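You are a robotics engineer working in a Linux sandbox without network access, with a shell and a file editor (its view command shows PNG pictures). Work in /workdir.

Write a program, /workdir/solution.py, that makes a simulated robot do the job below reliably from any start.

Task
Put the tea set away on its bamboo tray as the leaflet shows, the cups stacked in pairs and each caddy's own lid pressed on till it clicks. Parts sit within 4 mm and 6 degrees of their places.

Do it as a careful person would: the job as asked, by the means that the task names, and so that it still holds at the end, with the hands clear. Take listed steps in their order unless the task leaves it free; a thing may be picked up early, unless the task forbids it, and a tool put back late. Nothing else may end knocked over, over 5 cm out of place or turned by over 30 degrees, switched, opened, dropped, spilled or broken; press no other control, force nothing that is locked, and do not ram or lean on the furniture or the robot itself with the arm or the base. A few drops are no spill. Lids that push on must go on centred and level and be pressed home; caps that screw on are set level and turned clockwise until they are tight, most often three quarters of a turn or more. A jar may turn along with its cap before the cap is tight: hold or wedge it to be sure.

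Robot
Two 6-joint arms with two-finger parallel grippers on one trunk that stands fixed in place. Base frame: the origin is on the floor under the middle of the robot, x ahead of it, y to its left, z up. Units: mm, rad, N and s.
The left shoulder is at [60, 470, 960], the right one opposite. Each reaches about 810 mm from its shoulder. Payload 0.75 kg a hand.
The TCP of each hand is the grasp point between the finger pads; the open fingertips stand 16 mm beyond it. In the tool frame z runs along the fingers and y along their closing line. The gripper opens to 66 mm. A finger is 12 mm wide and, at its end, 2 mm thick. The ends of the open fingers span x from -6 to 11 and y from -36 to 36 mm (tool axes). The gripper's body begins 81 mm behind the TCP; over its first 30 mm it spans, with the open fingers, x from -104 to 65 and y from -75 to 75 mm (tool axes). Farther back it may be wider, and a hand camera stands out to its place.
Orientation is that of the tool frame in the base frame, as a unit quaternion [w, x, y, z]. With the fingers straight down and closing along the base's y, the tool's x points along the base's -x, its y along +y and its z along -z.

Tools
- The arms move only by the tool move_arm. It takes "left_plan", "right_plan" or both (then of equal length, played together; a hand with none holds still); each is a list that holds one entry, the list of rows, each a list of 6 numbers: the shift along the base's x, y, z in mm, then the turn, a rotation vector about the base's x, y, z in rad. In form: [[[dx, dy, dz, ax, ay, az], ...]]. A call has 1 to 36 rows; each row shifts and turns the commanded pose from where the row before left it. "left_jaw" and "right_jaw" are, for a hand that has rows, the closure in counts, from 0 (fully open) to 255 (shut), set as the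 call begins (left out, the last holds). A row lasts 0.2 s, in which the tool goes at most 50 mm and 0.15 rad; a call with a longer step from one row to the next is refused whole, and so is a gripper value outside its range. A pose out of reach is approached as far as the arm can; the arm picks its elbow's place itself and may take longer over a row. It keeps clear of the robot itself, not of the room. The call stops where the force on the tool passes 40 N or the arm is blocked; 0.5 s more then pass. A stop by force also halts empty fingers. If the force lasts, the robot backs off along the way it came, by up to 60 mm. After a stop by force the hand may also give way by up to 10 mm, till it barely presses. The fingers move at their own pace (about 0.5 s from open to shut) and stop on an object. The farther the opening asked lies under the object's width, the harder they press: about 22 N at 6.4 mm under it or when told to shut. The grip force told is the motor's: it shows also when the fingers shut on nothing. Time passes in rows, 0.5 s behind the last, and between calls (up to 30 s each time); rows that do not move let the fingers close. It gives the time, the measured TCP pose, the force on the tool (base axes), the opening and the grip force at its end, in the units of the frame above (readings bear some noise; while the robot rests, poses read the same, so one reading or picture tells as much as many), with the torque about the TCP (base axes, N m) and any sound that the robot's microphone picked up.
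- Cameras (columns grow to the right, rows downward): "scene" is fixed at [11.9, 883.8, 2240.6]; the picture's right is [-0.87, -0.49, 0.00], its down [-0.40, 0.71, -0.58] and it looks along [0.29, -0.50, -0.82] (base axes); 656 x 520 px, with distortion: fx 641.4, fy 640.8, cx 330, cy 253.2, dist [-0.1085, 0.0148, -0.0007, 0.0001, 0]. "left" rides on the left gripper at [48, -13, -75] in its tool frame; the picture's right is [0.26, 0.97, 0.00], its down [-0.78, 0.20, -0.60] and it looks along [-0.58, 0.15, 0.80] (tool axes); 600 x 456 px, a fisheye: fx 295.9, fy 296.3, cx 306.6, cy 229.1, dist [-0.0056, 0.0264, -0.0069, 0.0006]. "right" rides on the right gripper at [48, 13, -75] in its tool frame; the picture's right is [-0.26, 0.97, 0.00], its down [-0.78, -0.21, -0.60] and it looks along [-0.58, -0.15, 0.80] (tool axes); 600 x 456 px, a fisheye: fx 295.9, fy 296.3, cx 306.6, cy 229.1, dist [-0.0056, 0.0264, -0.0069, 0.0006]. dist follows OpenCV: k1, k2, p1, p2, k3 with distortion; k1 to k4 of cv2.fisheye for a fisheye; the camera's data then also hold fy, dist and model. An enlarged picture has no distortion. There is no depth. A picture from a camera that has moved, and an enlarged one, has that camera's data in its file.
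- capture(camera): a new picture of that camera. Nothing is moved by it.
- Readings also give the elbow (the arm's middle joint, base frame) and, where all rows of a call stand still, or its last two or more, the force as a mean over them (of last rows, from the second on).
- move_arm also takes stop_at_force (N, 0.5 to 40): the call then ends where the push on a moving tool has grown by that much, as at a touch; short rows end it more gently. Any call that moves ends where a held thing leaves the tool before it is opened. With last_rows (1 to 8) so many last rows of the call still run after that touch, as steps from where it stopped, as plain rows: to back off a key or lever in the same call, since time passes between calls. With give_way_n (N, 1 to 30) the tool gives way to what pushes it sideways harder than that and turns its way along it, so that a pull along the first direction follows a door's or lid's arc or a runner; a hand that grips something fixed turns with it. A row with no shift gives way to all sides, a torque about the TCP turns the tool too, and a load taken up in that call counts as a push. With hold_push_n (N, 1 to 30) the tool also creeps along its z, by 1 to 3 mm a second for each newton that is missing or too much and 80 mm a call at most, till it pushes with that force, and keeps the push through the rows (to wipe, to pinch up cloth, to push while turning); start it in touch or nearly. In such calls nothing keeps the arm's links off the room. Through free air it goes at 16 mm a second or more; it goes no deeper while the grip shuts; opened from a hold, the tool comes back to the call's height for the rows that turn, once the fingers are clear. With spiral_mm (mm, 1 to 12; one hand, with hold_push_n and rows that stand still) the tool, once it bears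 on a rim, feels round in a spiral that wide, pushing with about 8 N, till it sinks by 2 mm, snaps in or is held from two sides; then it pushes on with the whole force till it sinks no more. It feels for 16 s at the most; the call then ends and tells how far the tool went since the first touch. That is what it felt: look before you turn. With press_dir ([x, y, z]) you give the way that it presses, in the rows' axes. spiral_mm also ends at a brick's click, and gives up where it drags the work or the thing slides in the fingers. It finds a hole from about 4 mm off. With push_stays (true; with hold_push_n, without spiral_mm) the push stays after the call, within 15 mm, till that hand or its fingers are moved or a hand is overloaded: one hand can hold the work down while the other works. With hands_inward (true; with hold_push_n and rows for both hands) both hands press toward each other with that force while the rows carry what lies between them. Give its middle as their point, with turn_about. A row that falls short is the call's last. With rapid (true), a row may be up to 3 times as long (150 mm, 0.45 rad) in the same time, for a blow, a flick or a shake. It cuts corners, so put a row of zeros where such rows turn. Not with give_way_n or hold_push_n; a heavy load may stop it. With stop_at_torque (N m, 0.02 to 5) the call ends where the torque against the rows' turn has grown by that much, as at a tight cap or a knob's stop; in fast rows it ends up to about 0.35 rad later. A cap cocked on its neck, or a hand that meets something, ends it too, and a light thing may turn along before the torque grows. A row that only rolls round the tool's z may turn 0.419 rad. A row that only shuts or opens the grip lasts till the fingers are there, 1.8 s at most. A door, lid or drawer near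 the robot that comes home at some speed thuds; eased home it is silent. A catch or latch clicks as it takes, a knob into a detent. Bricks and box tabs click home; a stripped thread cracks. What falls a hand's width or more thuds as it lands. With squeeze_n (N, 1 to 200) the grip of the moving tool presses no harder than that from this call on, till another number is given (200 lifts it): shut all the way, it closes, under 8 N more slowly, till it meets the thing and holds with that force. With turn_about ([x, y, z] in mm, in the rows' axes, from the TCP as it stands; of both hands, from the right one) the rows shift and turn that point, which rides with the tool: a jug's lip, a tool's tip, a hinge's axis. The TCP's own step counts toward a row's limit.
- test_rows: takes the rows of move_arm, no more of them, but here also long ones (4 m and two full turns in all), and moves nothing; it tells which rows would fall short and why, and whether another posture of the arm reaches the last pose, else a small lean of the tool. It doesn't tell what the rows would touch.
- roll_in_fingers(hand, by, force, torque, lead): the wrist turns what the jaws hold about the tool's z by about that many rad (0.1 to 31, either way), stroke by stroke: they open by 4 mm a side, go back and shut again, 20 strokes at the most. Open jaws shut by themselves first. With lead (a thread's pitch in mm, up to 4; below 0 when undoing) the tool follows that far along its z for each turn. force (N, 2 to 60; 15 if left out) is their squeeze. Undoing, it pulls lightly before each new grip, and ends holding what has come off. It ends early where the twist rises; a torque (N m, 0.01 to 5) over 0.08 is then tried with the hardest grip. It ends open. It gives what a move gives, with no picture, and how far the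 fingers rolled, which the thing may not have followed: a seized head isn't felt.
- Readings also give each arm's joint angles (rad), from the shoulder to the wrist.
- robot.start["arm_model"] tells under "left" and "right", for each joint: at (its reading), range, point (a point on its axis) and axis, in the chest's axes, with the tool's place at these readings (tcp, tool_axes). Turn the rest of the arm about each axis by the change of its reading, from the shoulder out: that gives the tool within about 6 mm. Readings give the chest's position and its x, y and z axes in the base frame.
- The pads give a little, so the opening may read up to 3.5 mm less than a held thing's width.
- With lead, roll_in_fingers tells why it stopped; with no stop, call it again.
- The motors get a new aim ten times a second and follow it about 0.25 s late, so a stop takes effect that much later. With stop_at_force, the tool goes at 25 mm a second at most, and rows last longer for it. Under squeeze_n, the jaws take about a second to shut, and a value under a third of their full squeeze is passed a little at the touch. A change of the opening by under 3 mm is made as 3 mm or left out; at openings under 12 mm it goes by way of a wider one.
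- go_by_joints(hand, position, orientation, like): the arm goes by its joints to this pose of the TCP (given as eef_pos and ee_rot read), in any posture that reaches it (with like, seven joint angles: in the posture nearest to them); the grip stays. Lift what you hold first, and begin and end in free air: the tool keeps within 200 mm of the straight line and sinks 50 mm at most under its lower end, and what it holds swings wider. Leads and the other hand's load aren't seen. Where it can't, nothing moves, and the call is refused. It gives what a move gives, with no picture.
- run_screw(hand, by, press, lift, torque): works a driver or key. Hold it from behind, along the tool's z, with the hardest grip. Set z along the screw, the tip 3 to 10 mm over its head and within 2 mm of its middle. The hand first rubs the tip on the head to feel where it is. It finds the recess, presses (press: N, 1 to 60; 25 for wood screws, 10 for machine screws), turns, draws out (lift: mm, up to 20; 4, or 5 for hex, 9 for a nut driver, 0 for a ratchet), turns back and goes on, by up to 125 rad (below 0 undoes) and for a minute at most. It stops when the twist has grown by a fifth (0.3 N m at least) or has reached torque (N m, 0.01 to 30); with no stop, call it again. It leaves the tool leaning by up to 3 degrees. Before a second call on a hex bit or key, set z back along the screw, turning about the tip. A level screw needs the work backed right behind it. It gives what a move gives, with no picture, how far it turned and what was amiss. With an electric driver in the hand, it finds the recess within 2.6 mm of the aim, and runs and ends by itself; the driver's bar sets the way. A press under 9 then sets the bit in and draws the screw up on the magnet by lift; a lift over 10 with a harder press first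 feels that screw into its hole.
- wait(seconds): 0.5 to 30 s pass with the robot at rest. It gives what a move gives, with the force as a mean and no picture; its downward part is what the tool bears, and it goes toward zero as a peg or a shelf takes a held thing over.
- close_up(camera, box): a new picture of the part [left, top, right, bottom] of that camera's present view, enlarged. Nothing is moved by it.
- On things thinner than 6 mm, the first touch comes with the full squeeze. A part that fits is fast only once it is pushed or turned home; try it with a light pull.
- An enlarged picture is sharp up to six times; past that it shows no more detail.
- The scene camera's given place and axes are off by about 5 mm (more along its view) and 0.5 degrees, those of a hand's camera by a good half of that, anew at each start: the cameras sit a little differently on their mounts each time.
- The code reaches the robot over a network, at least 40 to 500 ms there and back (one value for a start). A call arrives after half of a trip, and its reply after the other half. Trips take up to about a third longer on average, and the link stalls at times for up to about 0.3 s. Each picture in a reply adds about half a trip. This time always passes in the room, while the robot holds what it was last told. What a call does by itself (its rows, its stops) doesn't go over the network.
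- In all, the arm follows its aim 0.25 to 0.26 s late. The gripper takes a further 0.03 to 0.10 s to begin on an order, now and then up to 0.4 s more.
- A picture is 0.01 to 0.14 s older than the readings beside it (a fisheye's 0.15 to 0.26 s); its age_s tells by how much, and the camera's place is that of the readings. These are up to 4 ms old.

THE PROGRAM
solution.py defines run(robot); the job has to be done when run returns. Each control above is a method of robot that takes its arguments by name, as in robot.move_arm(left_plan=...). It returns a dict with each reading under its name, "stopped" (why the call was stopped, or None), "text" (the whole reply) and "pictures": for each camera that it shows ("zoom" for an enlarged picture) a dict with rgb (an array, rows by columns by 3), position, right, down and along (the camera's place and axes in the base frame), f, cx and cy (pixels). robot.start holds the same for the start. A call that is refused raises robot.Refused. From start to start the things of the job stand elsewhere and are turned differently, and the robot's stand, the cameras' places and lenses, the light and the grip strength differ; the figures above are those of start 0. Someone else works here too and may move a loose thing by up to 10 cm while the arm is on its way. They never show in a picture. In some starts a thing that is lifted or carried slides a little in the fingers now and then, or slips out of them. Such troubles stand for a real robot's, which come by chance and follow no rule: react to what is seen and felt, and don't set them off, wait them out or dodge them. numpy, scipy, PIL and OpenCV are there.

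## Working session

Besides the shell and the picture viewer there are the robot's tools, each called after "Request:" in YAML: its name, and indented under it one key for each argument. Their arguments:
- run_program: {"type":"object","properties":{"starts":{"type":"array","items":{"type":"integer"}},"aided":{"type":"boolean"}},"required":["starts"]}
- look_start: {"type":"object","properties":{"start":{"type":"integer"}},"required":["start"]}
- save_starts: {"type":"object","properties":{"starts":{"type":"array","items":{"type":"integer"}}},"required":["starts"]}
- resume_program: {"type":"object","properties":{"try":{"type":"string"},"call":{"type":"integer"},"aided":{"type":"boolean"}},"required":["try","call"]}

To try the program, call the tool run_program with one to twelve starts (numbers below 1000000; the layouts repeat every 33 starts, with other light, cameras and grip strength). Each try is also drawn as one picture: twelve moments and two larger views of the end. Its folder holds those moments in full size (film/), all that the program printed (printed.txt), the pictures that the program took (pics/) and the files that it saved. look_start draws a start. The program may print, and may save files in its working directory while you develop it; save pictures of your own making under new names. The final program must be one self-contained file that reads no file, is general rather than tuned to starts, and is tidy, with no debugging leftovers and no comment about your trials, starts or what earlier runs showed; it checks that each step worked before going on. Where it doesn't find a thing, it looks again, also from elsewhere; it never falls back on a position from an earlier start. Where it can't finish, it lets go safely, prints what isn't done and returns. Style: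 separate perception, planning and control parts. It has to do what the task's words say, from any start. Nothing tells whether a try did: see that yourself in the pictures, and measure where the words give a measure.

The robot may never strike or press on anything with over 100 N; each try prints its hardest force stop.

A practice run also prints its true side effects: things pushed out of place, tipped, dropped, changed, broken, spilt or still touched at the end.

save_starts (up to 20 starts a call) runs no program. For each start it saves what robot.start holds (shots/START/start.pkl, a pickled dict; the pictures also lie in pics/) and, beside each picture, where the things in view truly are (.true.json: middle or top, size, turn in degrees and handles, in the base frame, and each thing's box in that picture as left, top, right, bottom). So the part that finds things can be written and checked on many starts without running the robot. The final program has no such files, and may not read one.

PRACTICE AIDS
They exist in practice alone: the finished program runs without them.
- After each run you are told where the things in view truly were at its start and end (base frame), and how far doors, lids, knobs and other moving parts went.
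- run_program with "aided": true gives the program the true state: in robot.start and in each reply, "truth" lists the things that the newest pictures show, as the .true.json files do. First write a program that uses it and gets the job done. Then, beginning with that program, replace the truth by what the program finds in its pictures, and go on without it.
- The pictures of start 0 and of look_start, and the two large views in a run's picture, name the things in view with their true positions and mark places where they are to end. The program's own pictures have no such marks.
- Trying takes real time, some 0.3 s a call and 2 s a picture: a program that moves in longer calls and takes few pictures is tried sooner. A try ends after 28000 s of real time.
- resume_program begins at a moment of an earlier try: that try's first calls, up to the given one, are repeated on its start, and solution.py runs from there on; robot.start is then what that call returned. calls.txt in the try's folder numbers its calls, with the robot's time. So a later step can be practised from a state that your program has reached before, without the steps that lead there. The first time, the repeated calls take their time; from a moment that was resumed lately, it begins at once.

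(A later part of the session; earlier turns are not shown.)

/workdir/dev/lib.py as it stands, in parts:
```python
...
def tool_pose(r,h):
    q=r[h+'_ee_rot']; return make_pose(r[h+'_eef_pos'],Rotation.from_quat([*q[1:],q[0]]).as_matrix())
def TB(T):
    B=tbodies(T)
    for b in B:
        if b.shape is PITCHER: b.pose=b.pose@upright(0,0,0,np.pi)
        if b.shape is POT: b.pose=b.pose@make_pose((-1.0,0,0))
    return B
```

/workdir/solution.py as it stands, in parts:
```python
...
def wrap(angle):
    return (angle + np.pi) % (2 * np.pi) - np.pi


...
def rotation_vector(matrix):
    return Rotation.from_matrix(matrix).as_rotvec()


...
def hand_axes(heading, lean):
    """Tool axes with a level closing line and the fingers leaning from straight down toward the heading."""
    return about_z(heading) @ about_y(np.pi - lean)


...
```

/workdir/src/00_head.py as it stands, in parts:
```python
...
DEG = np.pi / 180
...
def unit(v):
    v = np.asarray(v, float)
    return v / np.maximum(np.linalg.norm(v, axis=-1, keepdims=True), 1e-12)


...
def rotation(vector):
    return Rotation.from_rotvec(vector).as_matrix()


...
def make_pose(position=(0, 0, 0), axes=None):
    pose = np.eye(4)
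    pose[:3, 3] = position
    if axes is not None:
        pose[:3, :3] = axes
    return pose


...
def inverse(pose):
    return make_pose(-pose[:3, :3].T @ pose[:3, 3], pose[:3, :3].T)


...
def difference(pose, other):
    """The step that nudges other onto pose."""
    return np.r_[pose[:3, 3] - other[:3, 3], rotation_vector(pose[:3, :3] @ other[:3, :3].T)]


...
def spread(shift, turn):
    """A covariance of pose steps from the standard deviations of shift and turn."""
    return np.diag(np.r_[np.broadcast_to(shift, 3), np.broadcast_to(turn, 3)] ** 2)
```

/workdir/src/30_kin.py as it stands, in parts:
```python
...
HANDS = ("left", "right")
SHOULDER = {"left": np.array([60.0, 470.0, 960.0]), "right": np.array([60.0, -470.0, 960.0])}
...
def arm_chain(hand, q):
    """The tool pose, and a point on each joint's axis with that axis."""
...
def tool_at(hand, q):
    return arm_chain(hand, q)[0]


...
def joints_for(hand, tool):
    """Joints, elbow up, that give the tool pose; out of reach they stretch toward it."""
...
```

```bash
cd /workdir; cat > dev/t5.py <<'E'
exec(open('/workdir/dev/lib.py').read())
from scipy.optimize import least_squares
R=pickle.load(open('dev/cal007.pkl','rb'))
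def torques(h,q):
    T,P,A=arm_chain(h,q)
    m=[(0.8,(P[1]+P[2])/2+(P[2]-P[1])*.2,2),(0.32+.41,P[2]*.45+P[3]*.55,3),(0.75,T[:3,3]-110*T[:3,2]-15*T[:3,0],6)]
    return np.array([sum(A[j]@np.cross(c-P[j],[0,0,-9.81*k])/1000 for k,c,last in m if j<last) for j in range(6)])
G={'off':(6,.05),'mt':(3,3),'mr':(3,.006),'sag':(6,.02),'base':(3,5),'btilt':(3,.01),'len':(2,3),'gain':(6,.01),'f':(1,.01)}
for model in (['off','mt','mr'],['off','mt','mr','base'],['off','mt','mr','base','btilt'],['off','mt','mr','len'],['off','mt','mr','gain'],['off','mt','mr','base','btilt','len','sag','gain']):
 print(model)
 for s in (0,1,4):
  for H in HANDS:
    D=[o for o in R[s] if o['h']==H and o['sup']>.6 and o['n']>150]
    Q=[joints_for(H,o['tool']) for o in D]; TQ=[torques(H,q) for q in Q]
    def un(x):
        P={k:np.zeros(n) for k,(n,_) in G.items()}; i=0
        for k in model: n,sg=G[k]; P[k]=x[i:i+n]*sg; i+=n
        return P
    def res(x,w=True):
        out=[]; P=un(x)
        for o,q,tq in zip(D,Q,TQ):
            dq=P['off']+P['sag']*tq+P['gain']*q
            T,pts,ax=arm_chain(H,q+dq)
            T[:3,3]+=unit(pts[2]-pts[1])*P['len'][0]+ax[3]*P['len'][1]
            T=make_pose(SHOULDER[H]+P['base'],rotation(P['btilt']))@make_pose(-SHOULDER[H])@T
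            c=T@inverse(tool_at(H,q))@o['told']@make_pose(P['mt'],rotation(P['mr']))
            e=difference(c,o['cam'])
            out.append(np.linalg.solve(np.linalg.cholesky(o['cov']+spread(.3,.0015)),e) if w else e)
        return np.concatenate(out)
    o=least_squares(lambda x:np.r_[res(x),x],np.zeros(sum(G[k][0] for k in model)),loss='soft_l1',max_nfev=15)
    x=o.x; e=res(x,False).reshape(-1,6); P=un(x)
    print(' ',s,H,'rms',e[:,:3].std(0),e[:,3:].std(0)/DEG,*[f'{k}{P[k]*(1000 if G[k][1]<1 else 1)}' for k in model if k not in('off','mr')])
E
python3 dev/t5.py | cut -c1-330
```

```text
['off', 'mt', 'mr']
  0 left rms [1.21 1.99 0.92] [0.17 0.21 0.18] mt[-0.19  1.81 -5.96]
  0 right rms [1.39 1.07 1.17] [0.13 0.15 0.1 ] mt[-0.96  0.27 -6.27]
  1 left rms [0.86 1.64 1.4 ] [0.13 0.18 0.12] mt[ 0.53 -3.63 -8.26]
  1 right rms [0.69 1.84 1.23] [0.2  0.13 0.07] mt[ 0.81 -3.71 -3.32]
  4 left rms [0.99 0.63 0.71] [0.1  0.16 0.06] mt[ 0.1   0.25 -1.96]
  4 right rms [0.53 0.35 0.47] [0.11 0.11 0.07] mt[ 1.44  1.36 -4.29]
['off', 'mt', 'mr', 'base']
  0 left rms [0.5  0.25 0.67] [0.1  0.13 0.08] mt[-0.68  1.45 -6.38] base[10.5   5.2   0.66]
  0 right rms [0.53 0.66 1.07] [0.15 0.11 0.1 ] mt[-0.62  2.81 -5.46] base[-4.54 -3.68 -2.9 ]
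  1 left rms [0.37 0.46 1.18] [0.09 0.14 0.12] mt[ 0.29 -0.83 -6.62] base[-5.71  2.31 -1.91]
  1 right rms [0.21 0.32 0.29] [0.09 0.07 0.04] mt[ 0.36 -1.   -3.56] base[-9.59  0.25 -0.09]
  4 left rms [0.61 0.44 0.59] [0.1  0.14 0.05] mt[ 0.48 -0.37 -2.71] base[ 1.52 -1.62  0.03]
  4 right rms [0.51 0.33 0.45] [0.11 0.11 0.07] mt[ 1.32  1.18 -4.07] base[-0.65  0.4   0.72]
['off', 'mt', 'mr', 'base', 'btilt']
  0 left rms [0.48 0.26 0.46] [0.05 0.11 0.07] mt[-0.66  1.67 -6.44] base[10.54  5.39  0.19] btilt[-3.11 -8.03  0.38]
  0 right rms [0.68 0.73 0.53] [0.16 0.14 0.08] mt[-0.15  2.19 -5.4 ] base[-4.3  -4.43 -1.33] btilt[ 4.1   5.74 -0.84]
  1 left rms [0.38 0.59 0.37] [0.07 0.08 0.07] mt[ 0.17 -2.66 -5.93] base[-5.84  2.5   1.52] btilt[-6.63  7.1   0.96]
  1 right rms [0.21 0.31 0.29] [0.05 0.07 0.04] mt[ 0.44 -1.02 -3.76] base[-9.52  0.49 -0.2 ] btilt[-3.87  4.43  0.73]
  4 left rms [0.55 0.4  0.37] [0.09 0.12 0.04] mt[ 0.67 -0.43 -2.82] base[ 1.85 -1.98 -0.29] btilt[ 6.19  2.06 -0.18]
  4 right rms [0.53 0.32 0.25] [0.07 0.11 0.06] mt[ 1.27  1.32 -3.9 ] base[-0.88  0.26  0.15] btilt[-1.3  -5.46 -0.01]
['off', 'mt', 'mr', 'len']
  0 left rms [1.15 2.03 0.72] [0.16 0.2  0.18] mt[-0.23  2.63 -6.56] len[-0.53  1.79]
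  0 right rms [1.02 1.06 1.04] [0.14 0.12 0.11] mt[-1.19  3.47 -6.66] len[-3.71 -1.6 ]
  1 left rms [0.47 1.46 1.18] [0.1  0.15 0.13] mt[ 0.13 -1.57 -7.82] len[-1.34 -1.96]
  1 right rms [0.57 1.57 0.53] [0.08 0.08 0.04] mt[-0.25 -5.73  0.12] len[ 2.   -4.15]
  4 left rms [0.83 0.65 0.59] [0.1  0.15 0.05] mt[ 0.17 -0.67 -2.29] len[0.97 1.08]
  4 right rms [0.49 0.34 0.45] [0.11 0.11 0.07] mt[ 1.45  0.88 -3.97] len[ 0.63 -0.45]
['off', 'mt', 'mr', 'gain']
  0 left rms [1.15 2.03 0.78] [0.19 0.18 0.1 ] mt[-0.26  1.6  -6.49] gain[-0.11 -5.22 -0.83  2.77 -1.24 -4.28]
  0 right rms [0.65 0.66 1.13] [0.12 0.16 0.16] mt[-0.76  0.73 -5.11] gain[  8.27 -14.32 -13.67  -5.94  -5.39   0.81]
  1 left rms [0.56 0.97 1.33] [0.13 0.18 0.16] mt[ 0.13 -3.83 -5.61] gain[  6.47  -1.15  -5.88 -12.4   -4.39  -0.94]
  1 right rms [0.64 1.48 0.93] [0.17 0.12 0.05] mt[ 0.16 -4.08 -1.14] gain[ 4.37  5.69 -3.57 -0.08 -1.45  1.4 ]
  4 left rms [0.8  0.47 0.66] [0.1  0.16 0.07] mt[ 0.22  0.15 -2.68] gain[-2.85  3.66  4.83 -0.13  1.87 -0.36]
  4 right rms [0.5  0.33 0.48] [0.11 0.11 0.05] mt[ 1.53  1.16 -4.11] gain[0.55 3.79 1.59 1.14 0.71 0.68]
['off', 'mt', 'mr', 'base', 'btilt', 'len', 'sag', 'gain']
  0 left rms [0.49 0.25 0.43] [0.05 0.11 0.07] mt[-0.64  1.69 -6.52] base[10.1   5.73 -0.14] btilt[-2.95 -7.98  0.37] len[-0.05  0.58] sag[ 0.   -0.12 -0.14 -2.97  0.51  0.16] gain[-0.74  1.3   0.52 -0.25  1.64 -0.77]
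  0 right rms [1.01 1.79 1.51] [0.26 0.18 0.07] mt[-0.02 -0.32 -0.65] base[-1.28 -0.92  0.07] btilt[ 1.98  1.09 -0.83] len[-0.19 -0.48] sag[ 0.   -1.49  3.68 -0.12 -0.01  0.01] gain[ 0.2   0.5  -0.6   0.16 -0.51 -0.1 ]
  1 left rms [1.22 2.41 1.37] [0.12 0.22 0.11] mt[ 0.54 -0.99 -1.61] base[-1.95  2.08  0.38] btilt[-3.01  1.88  0.73] len[-0.47 -0.83] sag[ 0.   -0.    4.87  2.26  1.01  0.01] gain[ 1.05  0.74 -2.25 -0.68 -0.29 -0.54]
  1 right rms [0.19 0.26 0.28] [0.05 0.06 0.04] mt[ 0.42 -0.72 -4.07] base[-8.37  1.51 -1.17] btilt[-4.49  5.15  0.69] len[-0.48 -0.96] sag[-0.    0.07  0.32  2.35 -3.82 -0.6 ] gain[ 1.98  1.04  0.39  2.65 -1.41  0.08]
  4 left rms [0.58 0.39 0.35] [0.09 0.12 0.04] mt[ 0.6  -0.37 -2.98] base[ 2.09 -2.1  -0.58] btilt[ 6.28  2.06 -0.16] len[-0.21 -0.38] sag[ 0.    0.65 -0.85 -1.47  1.56  1.73] gain[ 0.67 -0.7   2.36  1.19  1.29  0.67]
  4 right rms [0.51 0.3  0.26] [0.07 0.11 0.03] mt[ 1.31  1.36 -4.01] base[0.07 0.8  0.09] btilt[-1.56 -4.97 -0.05] len[-0.43 -0.54] sag[ 0.    0.91 -1.79  4.04  1.87 -1.34] gain[ 1.83 -1.96  1.45  2.84  1.06  0.79]
```

```bash
cd /workdir
cat > dev/t3.py <<'E'
exec(open('/workdir/dev/lib.py').read())
from scipy.optimize import least_squares
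def feats(h,q):
    T,P,A=arm_chain(h,q)
    pts=[P[2],P[3],P[3]+100*T[:3,2],P[3]-100*T[:3,0]]
    return np.array([[A[j]@np.cross(c-P[j],[0,0,-1])/1000 for c in pts] for j in range(6)])
def droop(h,q,x):
    F=feats(h,q)
    hand=F[:,2]+x[0]*(F[:,3]-F[:,1])
    return np.array([0,x[1]*F[1,0]+x[2]*F[1,1]+x[3]*hand[1],x[4]*F[2,1]+x[5]*hand[2],x[6]*hand[3],x[7]*hand[4],x[8]*hand[5]])
DD=[]
for s in (0,1,4):
  L=pickle.load(open(f'runs/007_start{s}/log.pkl','rb')); d=pickle.load(open(f'shots/{s}/start.pkl','rb'))
  for H in HANDS:
    D=[(q,tool_pose(r,h),tag) for tag,h,q,r,p in L if h==H and tag!='park']
    C=[tool_at(H,q) for q,_,_ in D]; M=np.array([joints_for(H,T) for _,T,_ in D])
    dm=np.diff(M,axis=0); S=np.sign(dm)*(np.abs(dm)>.004)
    T0=tool_pose(d,H); DD.append((H,C,M,S,T0,np.array([feats(H,q) for q in M]),[t for _,_,t in D]))
def res(x,sel=None):
    out=[]
    for k,(H,C,M,S,T0,F,tags) in enumerate(DD):
        off=x[15+3*k:18+3*k]; Ro=T0[:3,:3].T@hand_axes(0,0)
        Q=np.array([joints_for(H,make_pose(c[:3,3]+off,c[:3,:3]@Ro)) for c in C])
        hand=F[:,:,2]+x[0]*(F[:,:,3]-F[:,:,1])
        dr=np.c_[0*M[:,0],x[1]*F[:,1,0]+x[2]*F[:,1,1]+x[3]*hand[:,1],x[4]*F[:,2,1]+x[5]*hand[:,2],x[6]*hand[:,3],x[7]*hand[:,4],x[8]*hand[:,5]]
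        r=(wrap(M-Q)-dr)[1:]+S*x[9:15]
        r=r*np.abs(S)*1000
        if sel: r=r[np.array(tags[1:])==sel]
        out.append(r)
    return np.vstack(out)
o=least_squares(lambda x:np.r_[res(x).ravel(),x[:9]*5],np.zeros(33),loss='soft_l1',f_scale=2,x_scale=np.r_[[.05]*9,[.002]*6,[3]*18],max_nfev=12)
x=o.x;print(x[:9]*1000,x[9:15]*1000,x[15:].reshape(-1,3))
for sel in('pose','step'):
    r=res(x,sel);print(sel,np.sqrt((r**2).sum(0)/(r!=0).sum(0)))
for H,C,M,S,T0,F,tags in DD:
    q=joints_for(H,T0); print(difference(tool_at(H,q-droop(H,q,x)),T0)*[1,1,1,1e3,1e3,1e3],rotation_vector(hand_axes(0,0)@T0[:3,:3].T)*1e3)
E
python3 dev/t3.py
```

```text
[-224.2    60.19   17.99   -0.23    3.41   17.21   11.5    77.1   899.16] [ 1.09 13.87  5.21  2.45  2.45  2.63] [[ 1.68  0.57  7.31]
 [ 0.22 -1.89  6.79]
 [ 1.75  0.41  9.43]
 [ 2.35 -1.54  5.89]
 [ 1.81  2.25  7.99]
 [ 0.17 -1.26  6.94]]
pose [4.17 4.28 6.82 5.82 5.24 6.94]
step [3.06 3.   5.55 5.31 4.92 6.2 ]
[  0.14  -0.24   9.08 -16.95 -12.94  -0.19] [-10. -10.   4.]
[-0.44 -0.67  7.55 16.66 -9.36  0.3 ] [14. -6. -4.]
[  0.31  -0.5   11.86 -20.74 -14.52  -0.27] [-14. -10.   4.]
[  0.04   0.08   6.8   11.37 -13.02   0.11] [  6. -12.  -6.]
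[  0.18  -0.3   10.01 -18.23 -13.56  -0.23] [-12. -10.   6.]
[ -0.26  -0.26   8.98  16.8  -12.85   0.25] [ 12. -10.  -6.]
```

```bash
cd /workdir; cat > dev/x2.py <<'E'
import pickle
LOG=[]
def tool_pose(r,h):
    q=r[h+'_ee_rot']; return make_pose(r[h+'_eef_pos'],Rotation.from_quat([*q[1:],q[0]]).as_matrix())
def run(robot):
    cmd={h:make_pose(tool_pose(robot.start,h)[:3,3]+[0,0,8],hand_axes(0,0)) for h in HANDS}
    def goq(h,q,tag,still=2,pic=False,**kw):
        q0=joints_for(h,cmd[h]); T=tool_at(h,q); d=difference(T,cmd[h])
        n=int(max(1,np.ceil(np.linalg.norm(d[:3])/30),np.ceil(np.linalg.norm(d[3:])/0.1),np.ceil(np.abs(q-q0).max()/.1)))
        P=[cmd[h]]+[tool_at(h,q0+(q-q0)*(i+1)/n) for i in range(n)]
        rows=[difference(b,a).tolist() for a,b in zip(P[:-1],P[1:])]+[[0]*6]*still
        while rows:
            r=robot.move_arm(**{h+'_plan':[rows[:36]]},**kw); rows=rows[36:]
        cmd[h]=T
        LOG.append((tag,h,q,{k:v for k,v in r.items() if k not in('pictures','truth','text')},robot.capture(camera=h)['pictures'][h] if pic else None))
        if r['stopped']: print(r['stopped'])
    for h in HANDS:
        sg=1 if h=='left' else -1
        q=joints_for(h,make_pose((480,sg*250,900),hand_axes(-sg*.6,0.1)))
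        for jaw in (0,60,120,180,255,0): goq(h,q,'jaw',still=5,pic=True,**{h+'_jaw':jaw})
    h='left'
    q=joints_for(h,make_pose((540,80,860),hand_axes(-.6,0.35)))
    goq(h,q,'go')
    for j in range(6):
        for k,d in enumerate([1]*8+[-1]*14+[1]*6):
            q=q.copy(); q[j]+=d*[.0015,.003,.003,.004,.004,.004][j]
            goq(h,q,'j%d'%j,still=0)
    pickle.dump(LOG,open('log.pkl','wb'))
E
cat src/*.py dev/x2.py > solution.py
```

```text
(no output)
```

Request:
run_program:
  starts: [1]

```text
start 1: the program ran to its end; ended at 223 s after 193 calls; force stops 0; side effects: none; picture: runs/008_start1/film.png
truly, at the start (base frame, mm): bamboo tea tray middle [493.0, -55.0, 753.0], turned -90.0 degrees; small clay pot middle [564.0, 199.0, 765.0], turned -28.0 degrees; steel infuser middle [433.0, 174.0, 759.0], turned -12.0 degrees; clay pot lid middle [546.0, 293.0, 753.0], turned 9.0 degrees; small pitcher middle [337.0, 130.0, 771.0], turned -76.0 degrees; tasting cup middle [329.0, 260.0, 756.0], turned 90.0 degrees; tasting cup middle [359.0, -152.0, 756.0], turned -11.0 degrees; tasting cup middle [621.0, -76.0, 756.0], turned 154.0 degrees; tasting cup middle [323.0, 46.0, 756.0], turned 115.0 degrees; green caddy middle [329.0, -284.0, 771.0], turned 147.0 degrees; red caddy middle [542.0, -297.0, 771.0], turned -26.0 degrees; green caddy lid middle [444.0, -253.0, 748.0], turned 77.0 degrees; red caddy lid middle [665.0, -368.0, 748.0], turned -12.0 degrees; battery candle middle [388.0, 365.0, 775.0], turned -90.0 degrees; candle cup middle [373.0, 435.0, 757.0], turned -90.0 degrees
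truly, at the end (base frame, mm): bamboo tea tray middle [493.0, -55.0, 753.0], turned -90.0 degrees; small clay pot middle [564.0, 199.0, 765.0], turned -28.0 degrees; steel infuser middle [433.0, 174.0, 759.0], turned -12.0 degrees; clay pot lid middle [546.0, 293.0, 753.0], turned 9.0 degrees; small pitcher middle [337.0, 130.0, 771.0], turned -76.0 degrees; tasting cup middle [329.0, 260.0, 756.0], turned 90.0 degrees; tasting cup middle [359.0, -152.0, 756.0], turned -11.0 degrees; tasting cup middle [621.0, -76.0, 756.0], turned 154.0 degrees; tasting cup middle [323.0, 46.0, 756.0], turned 115.0 degrees; green caddy middle [329.0, -284.0, 771.0], turned 147.0 degrees; red caddy middle [542.0, -297.0, 771.0], turned -26.0 degrees; green caddy lid middle [444.0, -253.0, 748.0], turned 77.0 degrees; red caddy lid middle [665.0, -368.0, 748.0], turned -12.0 degrees; leaflet middle [765.0, -98.0, 873.0], turned -90.0 degrees; battery candle middle [388.0, 365.0, 775.0], turned -90.0 degrees; lantern roof middle [528.0, 440.0, 772.0], turned -80.0 degrees
```

```bash
cd /workdir; cat > dev/t6.py <<'E'
exec(open('/workdir/dev/lib.py').read())
L=pickle.load(open(sorted(glob.glob('runs/*/log.pkl'))[-1],'rb'))
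h='left'
L=[l for l in L if l[0]!='jaw']
M=np.array([joints_for(h,tool_pose(l[3],h)) for l in L]); Q=np.array([l[2] for l in L]); J=np.array([np.array(l[3]['left_joint angles'])[[0,1,3,4,5,6]]*[-1,1,1,-1,1,-1] for l in L])
np.set_printoptions(linewidth=250,precision=1)
for j in range(6):
    I=[i for i,l in enumerate(L) if l[0]=='j%d'%j]; I=[I[0]-1]+I
    print(j,'cmd',((Q[I,j]-Q[I[0],j])*1000).round().astype(int)); print('  got',((M[I,j]-M[I[0],j])*1000).round().astype(int),'others ptp',np.ptp(M[I],axis=0)*1000)
E
python3 dev/t6.py
```

```text
0 cmd [ 0  1  3  4  6  7  9 10 12 10  9  7  6  4  3  1  0 -1 -3 -4 -6 -7 -9 -7 -6 -4 -3 -1  0]
  got [ 0  1  4  4  6  8  9 12 12 12 12 12 12 12 10  7  7  4  3  1  0 -1 -4 -4 -4 -4 -4 -2  0] others ptp [16.2  9.7 17.2  5.3 15.8  8.9]
1 cmd [  0   3   6   9  12  15  18  21  24  21  18  15  12   9   6   3   0  -3  -6  -9 -12 -15 -18 -15 -12  -9  -6  -3   0]
  got [ 0  0  0  0  5  6  4 10 15 17 17 17 17 15 16 16 16 16 16 14 14 14  7  6  6  5  4  4  3] others ptp [ 2.2 17.2 13.1  8.1 19.3  9.7]
2 cmd [  0   3   6   9  12  15  18  21  24  21  18  15  12   9   6   3   0  -3  -6  -9 -12 -15 -18 -15 -12  -9  -6  -3   0]
  got [  0  -2  -1   5   7   9  19  16  16  17  15  12  11  12   6  -1  -2  -2  -3 -12 -12 -13 -16 -17 -19 -10 -10 -12  -4] others ptp [ 1.6  3.5 38.1  6.1 12.9  5.8]
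3 cmd [  0   4   8  12  16  20  24  28  32  28  24  20  16  12   8   4   0  -4  -8 -12 -16 -20 -24 -20 -16 -12  -8  -4   0]
  got [  0   2   8   7   7  17  17  17  33  33  25  25  17  17  11   5   5  -4  -9  -7 -14 -17 -20 -20 -17 -20  -8  -6  -6] others ptp [ 1.5  2.9 11.4 53.4 14.4  9.8]
4 cmd [  0   4   8  12  16  20  24  28  32  28  24  20  16  12   8   4   0  -4  -8 -12 -16 -20 -24 -20 -16 -12  -8  -4   0]
  got [  0   0  10   4   9  10  12  19  20  20  22  17  16   6   7  11   2   5 -10 -11 -11 -23 -23 -26 -16 -17 -15 -13 -10] others ptp [ 1.3  2.7 16.5  9.2 47.8  4.2]
5 cmd [  0   4   8  12  16  20  24  28  32  28  24  20  16  12   8   4   0  -4  -8 -12 -16 -20 -24 -20 -16 -12  -8  -4   0]
  got [  0   0   6  13  13  23  23  26  26  26  26  26  22  17  16  15  15  11  -5  -4 -15 -15 -21 -21 -17 -12 -12  -7  -7] others ptp [ 1.2  1.9  7.7  7.6 13.4 46.8]
```

```bash
cd /workdir && ls -la . src dev runs && cat src/00_head.py src/10_shapes.py
```

```text
.:
total 72
drwxr-xr-x  9 agent agent  4096 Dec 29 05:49 .
drwxr-xr-x 22 root  root   4096 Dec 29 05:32 ..
drwxr-xr-x  2 agent agent  4096 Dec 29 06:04 dev
drwxr-xr-x  2 agent agent  4096 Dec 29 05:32 pics
drwxr-xr-x 11 agent agent  4096 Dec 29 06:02 runs
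drwxr-xr-x 35 agent agent  4096 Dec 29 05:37 shots
-rw-r--r--  1 agent agent 31586 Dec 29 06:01 solution.py
drwxr-xr-x  2 agent agent  4096 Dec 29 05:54 src
drwxr-xr-x  3 agent agent  4096 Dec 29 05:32 start0
drwxr-xr-x  2 agent agent  4096 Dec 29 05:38 view

dev:
total 416
drwxr-xr-x 2 agent agent   4096 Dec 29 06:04 .
drwxr-xr-x 9 agent agent   4096 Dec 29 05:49 ..
-rw-r--r-- 1 agent agent 357325 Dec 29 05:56 cal007.pkl
-rw-r--r-- 1 agent agent   1078 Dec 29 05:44 gripview.py
-rw-r--r-- 1 agent agent   2606 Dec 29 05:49 lib.py
-rw-r--r-- 1 agent agent   1427 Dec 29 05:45 meas.py
-rw-r--r-- 1 agent agent    867 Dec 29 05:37 sheet.py
-rw-r--r-- 1 agent agent    545 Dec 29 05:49 t1.py
-rw-r--r-- 1 agent agent    702 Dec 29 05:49 t2.py
-rw-r--r-- 1 agent agent   1968 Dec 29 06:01 t3.py
-rw-r--r-- 1 agent agent   1418 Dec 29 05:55 t4.py
-rw-r--r-- 1 agent agent   1948 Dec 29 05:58 t5.py
-rw-r--r-- 1 agent agent    626 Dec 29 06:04 t6.py
-rw-r--r-- 1 agent agent    830 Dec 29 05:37 tr.py
-rw-r--r-- 1 agent agent   1056 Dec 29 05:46 traymeas.py
-rw-r--r-- 1 agent agent   1880 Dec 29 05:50 x1.py
-rw-r--r-- 1 agent agent   1486 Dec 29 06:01 x2.py

runs:
total 44
drwxr-xr-x 11 agent agent 4096 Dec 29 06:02 .
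drwxr-xr-x  9 agent agent 4096 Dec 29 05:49 ..
drwxr-xr-x  3 agent agent 4096 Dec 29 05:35 002_start1
drwxr-xr-x  4 agent agent 4096 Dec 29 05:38 004_start4
drwxr-xr-x  4 agent agent 4096 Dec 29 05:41 005_start4
drwxr-xr-x  4 agent agent 4096 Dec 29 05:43 006_start4
drwxr-xr-x  4 agent agent 4096 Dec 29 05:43 006_start6
drwxr-xr-x  4 agent agent 4096 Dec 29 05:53 007_start0
drwxr-xr-x  4 agent agent 4096 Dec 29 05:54 007_start1
drwxr-xr-x  4 agent agent 4096 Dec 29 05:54 007_start4
drwxr-xr-x  4 agent agent 4096 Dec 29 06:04 008_start1

src:
total 44
drwxr-xr-x 2 agent agent  4096 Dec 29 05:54 .
drwxr-xr-x 9 agent agent  4096 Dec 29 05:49 ..
-rw-r--r-- 1 agent agent  2311 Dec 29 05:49 00_head.py
-rw-r--r-- 1 agent agent 10583 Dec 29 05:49 10_shapes.py
-rw-r--r-- 1 agent agent 14418 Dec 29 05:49 20_vision.py
-rw-r--r-- 1 agent agent  2788 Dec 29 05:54 30_kin.py
"""Puts the tea set away on its bamboo tray in the order of the leaflet.

Units are mm, rad, N and s. A pose is a 4 x 4 matrix. The file has four parts:
shapes, perception, planning and control.
"""
import itertools
from dataclasses import dataclass, field

import cv2
import numpy as np
from scipy.spatial import ConvexHull
from scipy.spatial.transform import Rotation

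TABLE_Z = 740.0
DEG = np.pi / 180
UP = np.array([0.0, 0.0, 1.0])


# ---------------------------------------------------------------- geometry

def unit(v):
    v = np.asarray(v, float)
    return v / np.maximum(np.linalg.norm(v, axis=-1, keepdims=True), 1e-12)


def wrap(angle):
    return (angle + np.pi) % (2 * np.pi) - np.pi


def rotation(vector):
    return Rotation.from_rotvec(vector).as_matrix()


def rotation_vector(matrix):
    return Rotation.from_matrix(matrix).as_rotvec()


def make_pose(position=(0, 0, 0), axes=None):
    pose = np.eye(4)
    pose[:3, 3] = position
    if axes is not None:
        pose[:3, :3] = axes
    return pose


def upright(x, y, z, yaw=0.0):
    return make_pose((x, y, z), rotation(UP * yaw))


def inverse(pose):
    return make_pose(-pose[:3, :3].T @ pose[:3, 3], pose[:3, :3].T)


def apply(pose, points):
    return np.asarray(points, float) @ pose[:3, :3].T + pose[:3, 3]


def nudged(pose, step):
    """The pose shifted by step[:3] and turned about its own origin by step[3:]."""
    return make_pose(pose[:3, 3] + step[:3], rotation(step[3:]) @ pose[:3, :3])


def lifted(pose, height):
    return make_pose(pose[:3, 3] + UP * height, pose[:3, :3])


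def difference(pose, other):
    """The step that nudges other onto pose."""
    return np.r_[pose[:3, 3] - other[:3, 3], rotation_vector(pose[:3, :3] @ other[:3, :3].T)]


def turn_between(a, b):
    """The smallest rotation that takes direction a to direction b."""
    axis = np.cross(a, b)
    return rotation(unit(axis) * np.arctan2(np.linalg.norm(axis), np.dot(a, b)))


def yaw_of(pose):
    return np.arctan2(pose[1, 0] - pose[0, 1], pose[0, 0] + pose[1, 1])


def tilt_of(pose):
    return np.arccos(np.clip(pose[2, 2], -1, 1))


def spread(shift, turn):
    """A covariance of pose steps from the standard deviations of shift and turn."""
    return np.diag(np.r_[np.broadcast_to(shift, 3), np.broadcast_to(turn, 3)] ** 2)


# ------------------------------------------------------------------ shapes
# A solid can trace rays and list the curves that may show as edges. Colours
# are as seen beside cloth of the colour CLOTH; SHINY has no colour of its own.

CLOTH = (80, 115, 85)
SHINY = (np.nan,) * 3


def sampled_lines(starts, ends, step):
    points, tangents = [np.zeros((0, 3))], [np.zeros((0, 3))]
    for a, b in zip(starts, ends):
        count = max(1, round(np.linalg.norm(b - a) / step))
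        points.append(a + (b - a) * ((np.arange(count) + 0.5) / count)[:, None])
        tangents.append(np.tile(unit(b - a), (count, 1)))
    return np.vstack(points), np.vstack(tangents)


class Turned:
    """A solid of revolution from rows of radius, height and the colour of the face that follows."""

    def __init__(self, rows):
        self.profile = np.array([row[:2] for row in rows], float)
        self.colours = np.array([row[2] for row in rows[:-1]], float)

    def trace(self, eye, rays):
        (r0, z0), (dr, dz) = self.profile[:-1].T, np.diff(self.profile, axis=0).T
        k0, k1 = dz * r0 + (eye[2] - z0) * dr, rays[:, 2:] * dr
        a = dz ** 2 * (rays[:, :1] ** 2 + rays[:, 1:2] ** 2) - k1 ** 2
        b = dz ** 2 * (rays[:, :2] @ eye[:2])[:, None] - k0 * k1
        c = dz ** 2 * (eye[:2] @ eye[:2]) - k0 ** 2
        with np.errstate(invalid="ignore", divide="ignore"):
            root = np.where(dz == 0, 0.0, np.sqrt(b * b - a * c))
            depth = np.stack([(-b - root) / a, (-b + root) / a])
            r = np.hypot(eye[0] + depth * rays[:, :1], eye[1] + depth * rays[:, 1:2])
            z = eye[2] + depth * rays[:, 2:]
            along = ((r - r0) * dr + (z - z0) * dz) / (dr ** 2 + dz ** 2)
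            off = np.abs((r - r0) * dz - (z - z0) * dr)
            depth = np.where((depth > 0) & (along >= 0) & (along <= 1) & (off < 0.05), depth, np.inf).min(0)
        face = depth.argmin(1)
        return depth.min(1), face, self.colours[face]

    def curves(self, eye, step):
        points, tangents = [], []
        for r, z in self.profile[self.profile[:, 0] > 0]:
            angle = np.linspace(0, 2 * np.pi, max(6, round(2 * np.pi * r / step)), endpoint=False)
            points.append(np.c_[r * np.cos(angle), r * np.sin(angle), np.full_like(angle, z)])
            tangents.append(np.c_[-np.sin(angle), np.cos(angle), np.zeros_like(angle)])
        starts, ends = [], []
        for (r0, z0), (r1, z1) in zip(self.profile[:-1], self.profile[1:]):
            if z1 > z0:
                cosine = (r0 - (r1 - r0) * (z0 - eye[2]) / (z1 - z0)) / max(np.hypot(*eye[:2]), 1e-6)
                for side in (1, -1) if abs(cosine) < 1 else ():
                    angle = np.arctan2(eye[1], eye[0]) + side * np.arccos(cosine)
                    starts.append(np.array([r0 * np.cos(angle), r0 * np.sin(angle), z0]))
                    ends.append(np.array([r1 * np.cos(angle), r1 * np.sin(angle), z1]))
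        line_points, line_tangents = sampled_lines(starts, ends, step)
        return np.vstack(points + [line_points]), np.vstack(tangents + [line_tangents])


class Block:
    """The convex hull of some corners; faces that look up have the first colour."""

    def __init__(self, corners, top, side):
        corners = np.array(corners, float)
        hull = ConvexHull(corners)
        self.planes, face = np.unique(hull.equations.round(4), axis=0, return_inverse=True)
        self.colours = np.where(self.planes[:, 2:3] > 0.9, top, side).astype(float)
        creases = {tuple(sorted(np.delete(hull.simplices[i], k))) for i in range(len(face)) for k in range(3)
                   if face[i] != face[hull.neighbors[i, k]]}
        self.creases = corners[np.array(sorted(creases))]

    def trace(self, eye, rays):
        slope = rays @ self.planes[:, :3].T
        depth = -(self.planes[:, :3] @ eye + self.planes[:, 3]) / np.where(slope == 0, 1e-12, slope)
        entry = np.where(slope < 0, depth, -np.inf)
        first, face = entry.max(1), entry.argmax(1)
        hit = (first > 0) & (first < np.where(slope >= 0, depth, np.inf).min(1))
        return np.where(hit, first, np.inf), face, self.colours[face]

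    def curves(self, eye, step):
        return sampled_lines(self.creases[:, 0], self.creases[:, 1], step)


class Board(Block):
    """A block with round recesses in its top, each given as (x, y, Turned)."""

    def __init__(self, corners, top, side, recesses):
        super().__init__(corners, top, side)
        self.recesses = [(np.array([x, y, 0.0]), solid) for x, y, solid in recesses]

    def trace(self, eye, rays):
        depth, face, colour = super().trace(eye, rays)
        on_top = np.isfinite(depth) & (self.planes[face, 2] > 0.9)
        spot = eye + rays * np.where(on_top, depth, 0)[:, None]
        for centre, solid in self.recesses:
            inside = on_top & (np.hypot(*(spot - centre)[:, :2].T) < solid.profile[-1, 0] - 0.01)
            if inside.any():
                depth[inside], inner, colour[inside] = solid.trace(eye - centre, rays[inside])
                face[inside] = inner + len(self.planes)
        return depth, face, colour

    def curves(self, eye, step):
        found = [super().curves(eye, step)]
        for centre, solid in self.recesses:
            points, tangents = solid.curves(eye - centre, step)
            found.append((points + centre, tangents))
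        return np.vstack([f[0] for f in found]), np.vstack([f[1] for f in found])


def box_corners(xs, ys, zs):
    return list(itertools.product(xs, ys, zs))


def tube(path, radius, colour):
    """Cylinders along a path of (x, z) points, each with its pose."""
    path = np.array([(x, 0, z) for x, z in path], float)
    solids = []
    for a, b in zip(path[:-1], path[1:]):
        length = np.linalg.norm(b - a)
        rows = [(0, -0.5, colour), (radius, -0.5, colour), (radius, length + 0.5, colour), (0, length + 0.5, colour)]
        solids.append((Turned(rows), make_pose(a, turn_between(UP, unit(b - a)))))
    return solids


@dataclass(eq=False)
class Shape:
    """Solids with their poses; the origin is the middle of the underside."""
    solids: list
    radius: float
    height: float
    reach: float = 0.0      # how far it extends from its axis with whatever stands out
    lip: float = 0.0        # how far the rim is drawn out along x
    directed: bool = False  # whether its turn about the axis shows

    def __post_init__(self):
        self.reach = self.reach or self.radius

    def drawn_out(self, points):
        angle = np.arctan2(points[:, 1], points[:, 0])
        rise = np.clip((points[:, 2] - self.height + 12) / 12, 0, 1)
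        bulge = self.lip * rise ** 2 * np.exp(-(angle / LIP_WIDTH) ** 2)
        return points + bulge[:, None] * np.c_[np.cos(angle), np.sin(angle), np.zeros_like(angle)]


def turned_shape(rows, extra=(), **more):
    solid = Turned(rows)
    return Shape([(solid, np.eye(4)), *extra], *solid.profile.max(0), **more)


CLAY, CLAY_TOP, CLAY_INSIDE = (92, 58, 44), (125, 80, 68), (36, 14, 10)
CHINA, CHINA_TOP, CHINA_INSIDE = (150, 160, 152), (205, 205, 195), (125, 125, 120)
BAMBOO, BAMBOO_SIDE, BAMBOO_FLOOR = (175, 130, 70), (95, 78, 32), (135, 100, 52)
LACQUER = {"green": ((22, 72, 38), (32, 105, 62)), "red": ((115, 26, 16), (170, 34, 30))}
LIP_WIDTH = 0.27

POT = turned_shape(
    [(0, 0, CLAY), (27, 0, CLAY), (29, 2.5, CLAY), (29, 37, CLAY), (27.5, 41, CLAY), (24.2, 46, CLAY),
     (24.2, 50, CLAY_TOP), (21.2, 50, CLAY_INSIDE), (21.2, 4, CLAY_INSIDE), (0, 4, None)],
    tube([(-29, 36), (-42, 36), (-48, 32), (-49.5, 27), (-48, 22), (-42, 18), (-29, 18)], 3, CLAY)
    + tube([(29, 27), (41, 35), (46, 49)], 3.8, CLAY), reach=53, directed=True)
PITCHER = turned_shape(
    [(0, 0, CHINA), (24.5, 0, CHINA), (27, 3, CHINA), (27, 48, CHINA), (26, 55, CHINA), (27, 62, CHINA_TOP),
     (24.6, 62, CHINA_INSIDE), (24, 4, CHINA_INSIDE), (0, 4, None)], reach=33, lip=5, directed=True)
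INFUSER = turned_shape(
    [(0, 0, SHINY), (18.5, 0, SHINY), (20.2, 2, SHINY), (20.2, 31, SHINY), (24, 31, SHINY), (24, 39, SHINY),
     (17.4, 39, SHINY), (17.4, 2, SHINY), (0, 2, None)])
POT_LID = turned_shape(
    [(0, 0, CLAY), (16.2, 0, CLAY), (16.2, 7, CLAY), (24, 7, CLAY), (24, 9.5, CLAY_TOP), (5, 13, CLAY),
     (5, 16, CLAY), (8, 17, CLAY), (8, 24, CLAY_TOP), (6, 26, CLAY_TOP), (0, 26, None)])
CUP = turned_shape(
    [(0, 0, CHINA_INSIDE), (17.5, 0, CHINA_INSIDE), (18.8, 2, CHINA_INSIDE), (18.8, 8, CHINA_INSIDE), (23, 9, CHINA),
     (23, 24.8, (28, 55, 105)), (23, 27.8, CHINA), (23, 32, CHINA_TOP), (20, 32, CHINA_INSIDE),
     (20, 10, CHINA_INSIDE), (0, 4, None)])
CADDY = {name: turned_shape(
    [(0, 0, side), (21, 0, side), (22, 1, side), (22, 50, top), (18.5, 50, SHINY), (18.5, 61.5, SHINY),
     (17.5, 62, SHINY), (17.5, 2, SHINY), (0, 2, None)]) for name, (side, top) in LACQUER.items()}
CADDY_LID = {name: turned_shape(
    [(0, 13, side), (19.5, 13, side), (19.5, 0, side), (22.3, 0, side), (22.3, 15, top), (21.3, 16, top),
     (0, 16, None)]) for name, (side, top) in LACQUER.items()}

TRAY_TOP, RECESS_FLOOR = 26.0, 11.0
RECESSES = {"pot": (-55, 38, 30.2), "pitcher": (65, 38, 28.2), "outer cups": (-90.3, -44, 24.2),
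            "inner cups": (-27.6, -44, 24.2), "green": (33, -44, 23.2), "red": (93.2, -44, 23.2)}
FELT = {"green": (40, 100, 66), "red": (130, 40, 42)}


def recess(name):
    x, y, r = RECESSES[name]
    return x, y, Turned([(0, RECESS_FLOOR, FELT.get(name, BAMBOO_FLOOR)), (r, RECESS_FLOOR, BAMBOO_SIDE),
                         (r, TRAY_TOP - 1, BAMBOO), (r + 1, TRAY_TOP, None)])


TRAY_HALF = np.array([127.0, 82.0])
TRAY = Shape([(Board(box_corners((-127, 127), (-82, 82), (0, TRAY_TOP)), BAMBOO, BAMBOO_SIDE,
                     [recess(name) for name in RECESSES]), np.eye(4))], 152, TRAY_TOP, directed=True)

# Cross-sections of a finger: z in the tool frame, its span in x, and its span in y beyond half the opening.
FINGER_SECTIONS = [(16, -2.5, 8.5, 0, 1.5), (0, -8, 12.5, 1.3, 7.5), (-16, -13, 17, 3, 15),
                   (-36, -20, 23, 4.5, 24), (-44, -23, 29, 5, 26), (-58, -26, 30, 6, 27), (-77, -18, 22, 8, 27)]
DARK = (35, 35, 35)
FINGER = {side: Shape([(Block([(x, side * y, z) for z, x0, x1, y0, y1 in FINGER_SECTIONS
                               for x in (x0, x1) for y in (y0, y1)], DARK, DARK), np.eye(4))], 100, 0)
          for side in (1, -1)}


@dataclass(eq=False)
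class Body:
    shape: Shape
    pose: np.ndarray
    name: str = ""

    @property
    def position(self):
        return self.pose[:3, 3]

    def at(self, pose):
        return Body(self.shape, pose, self.name)
```

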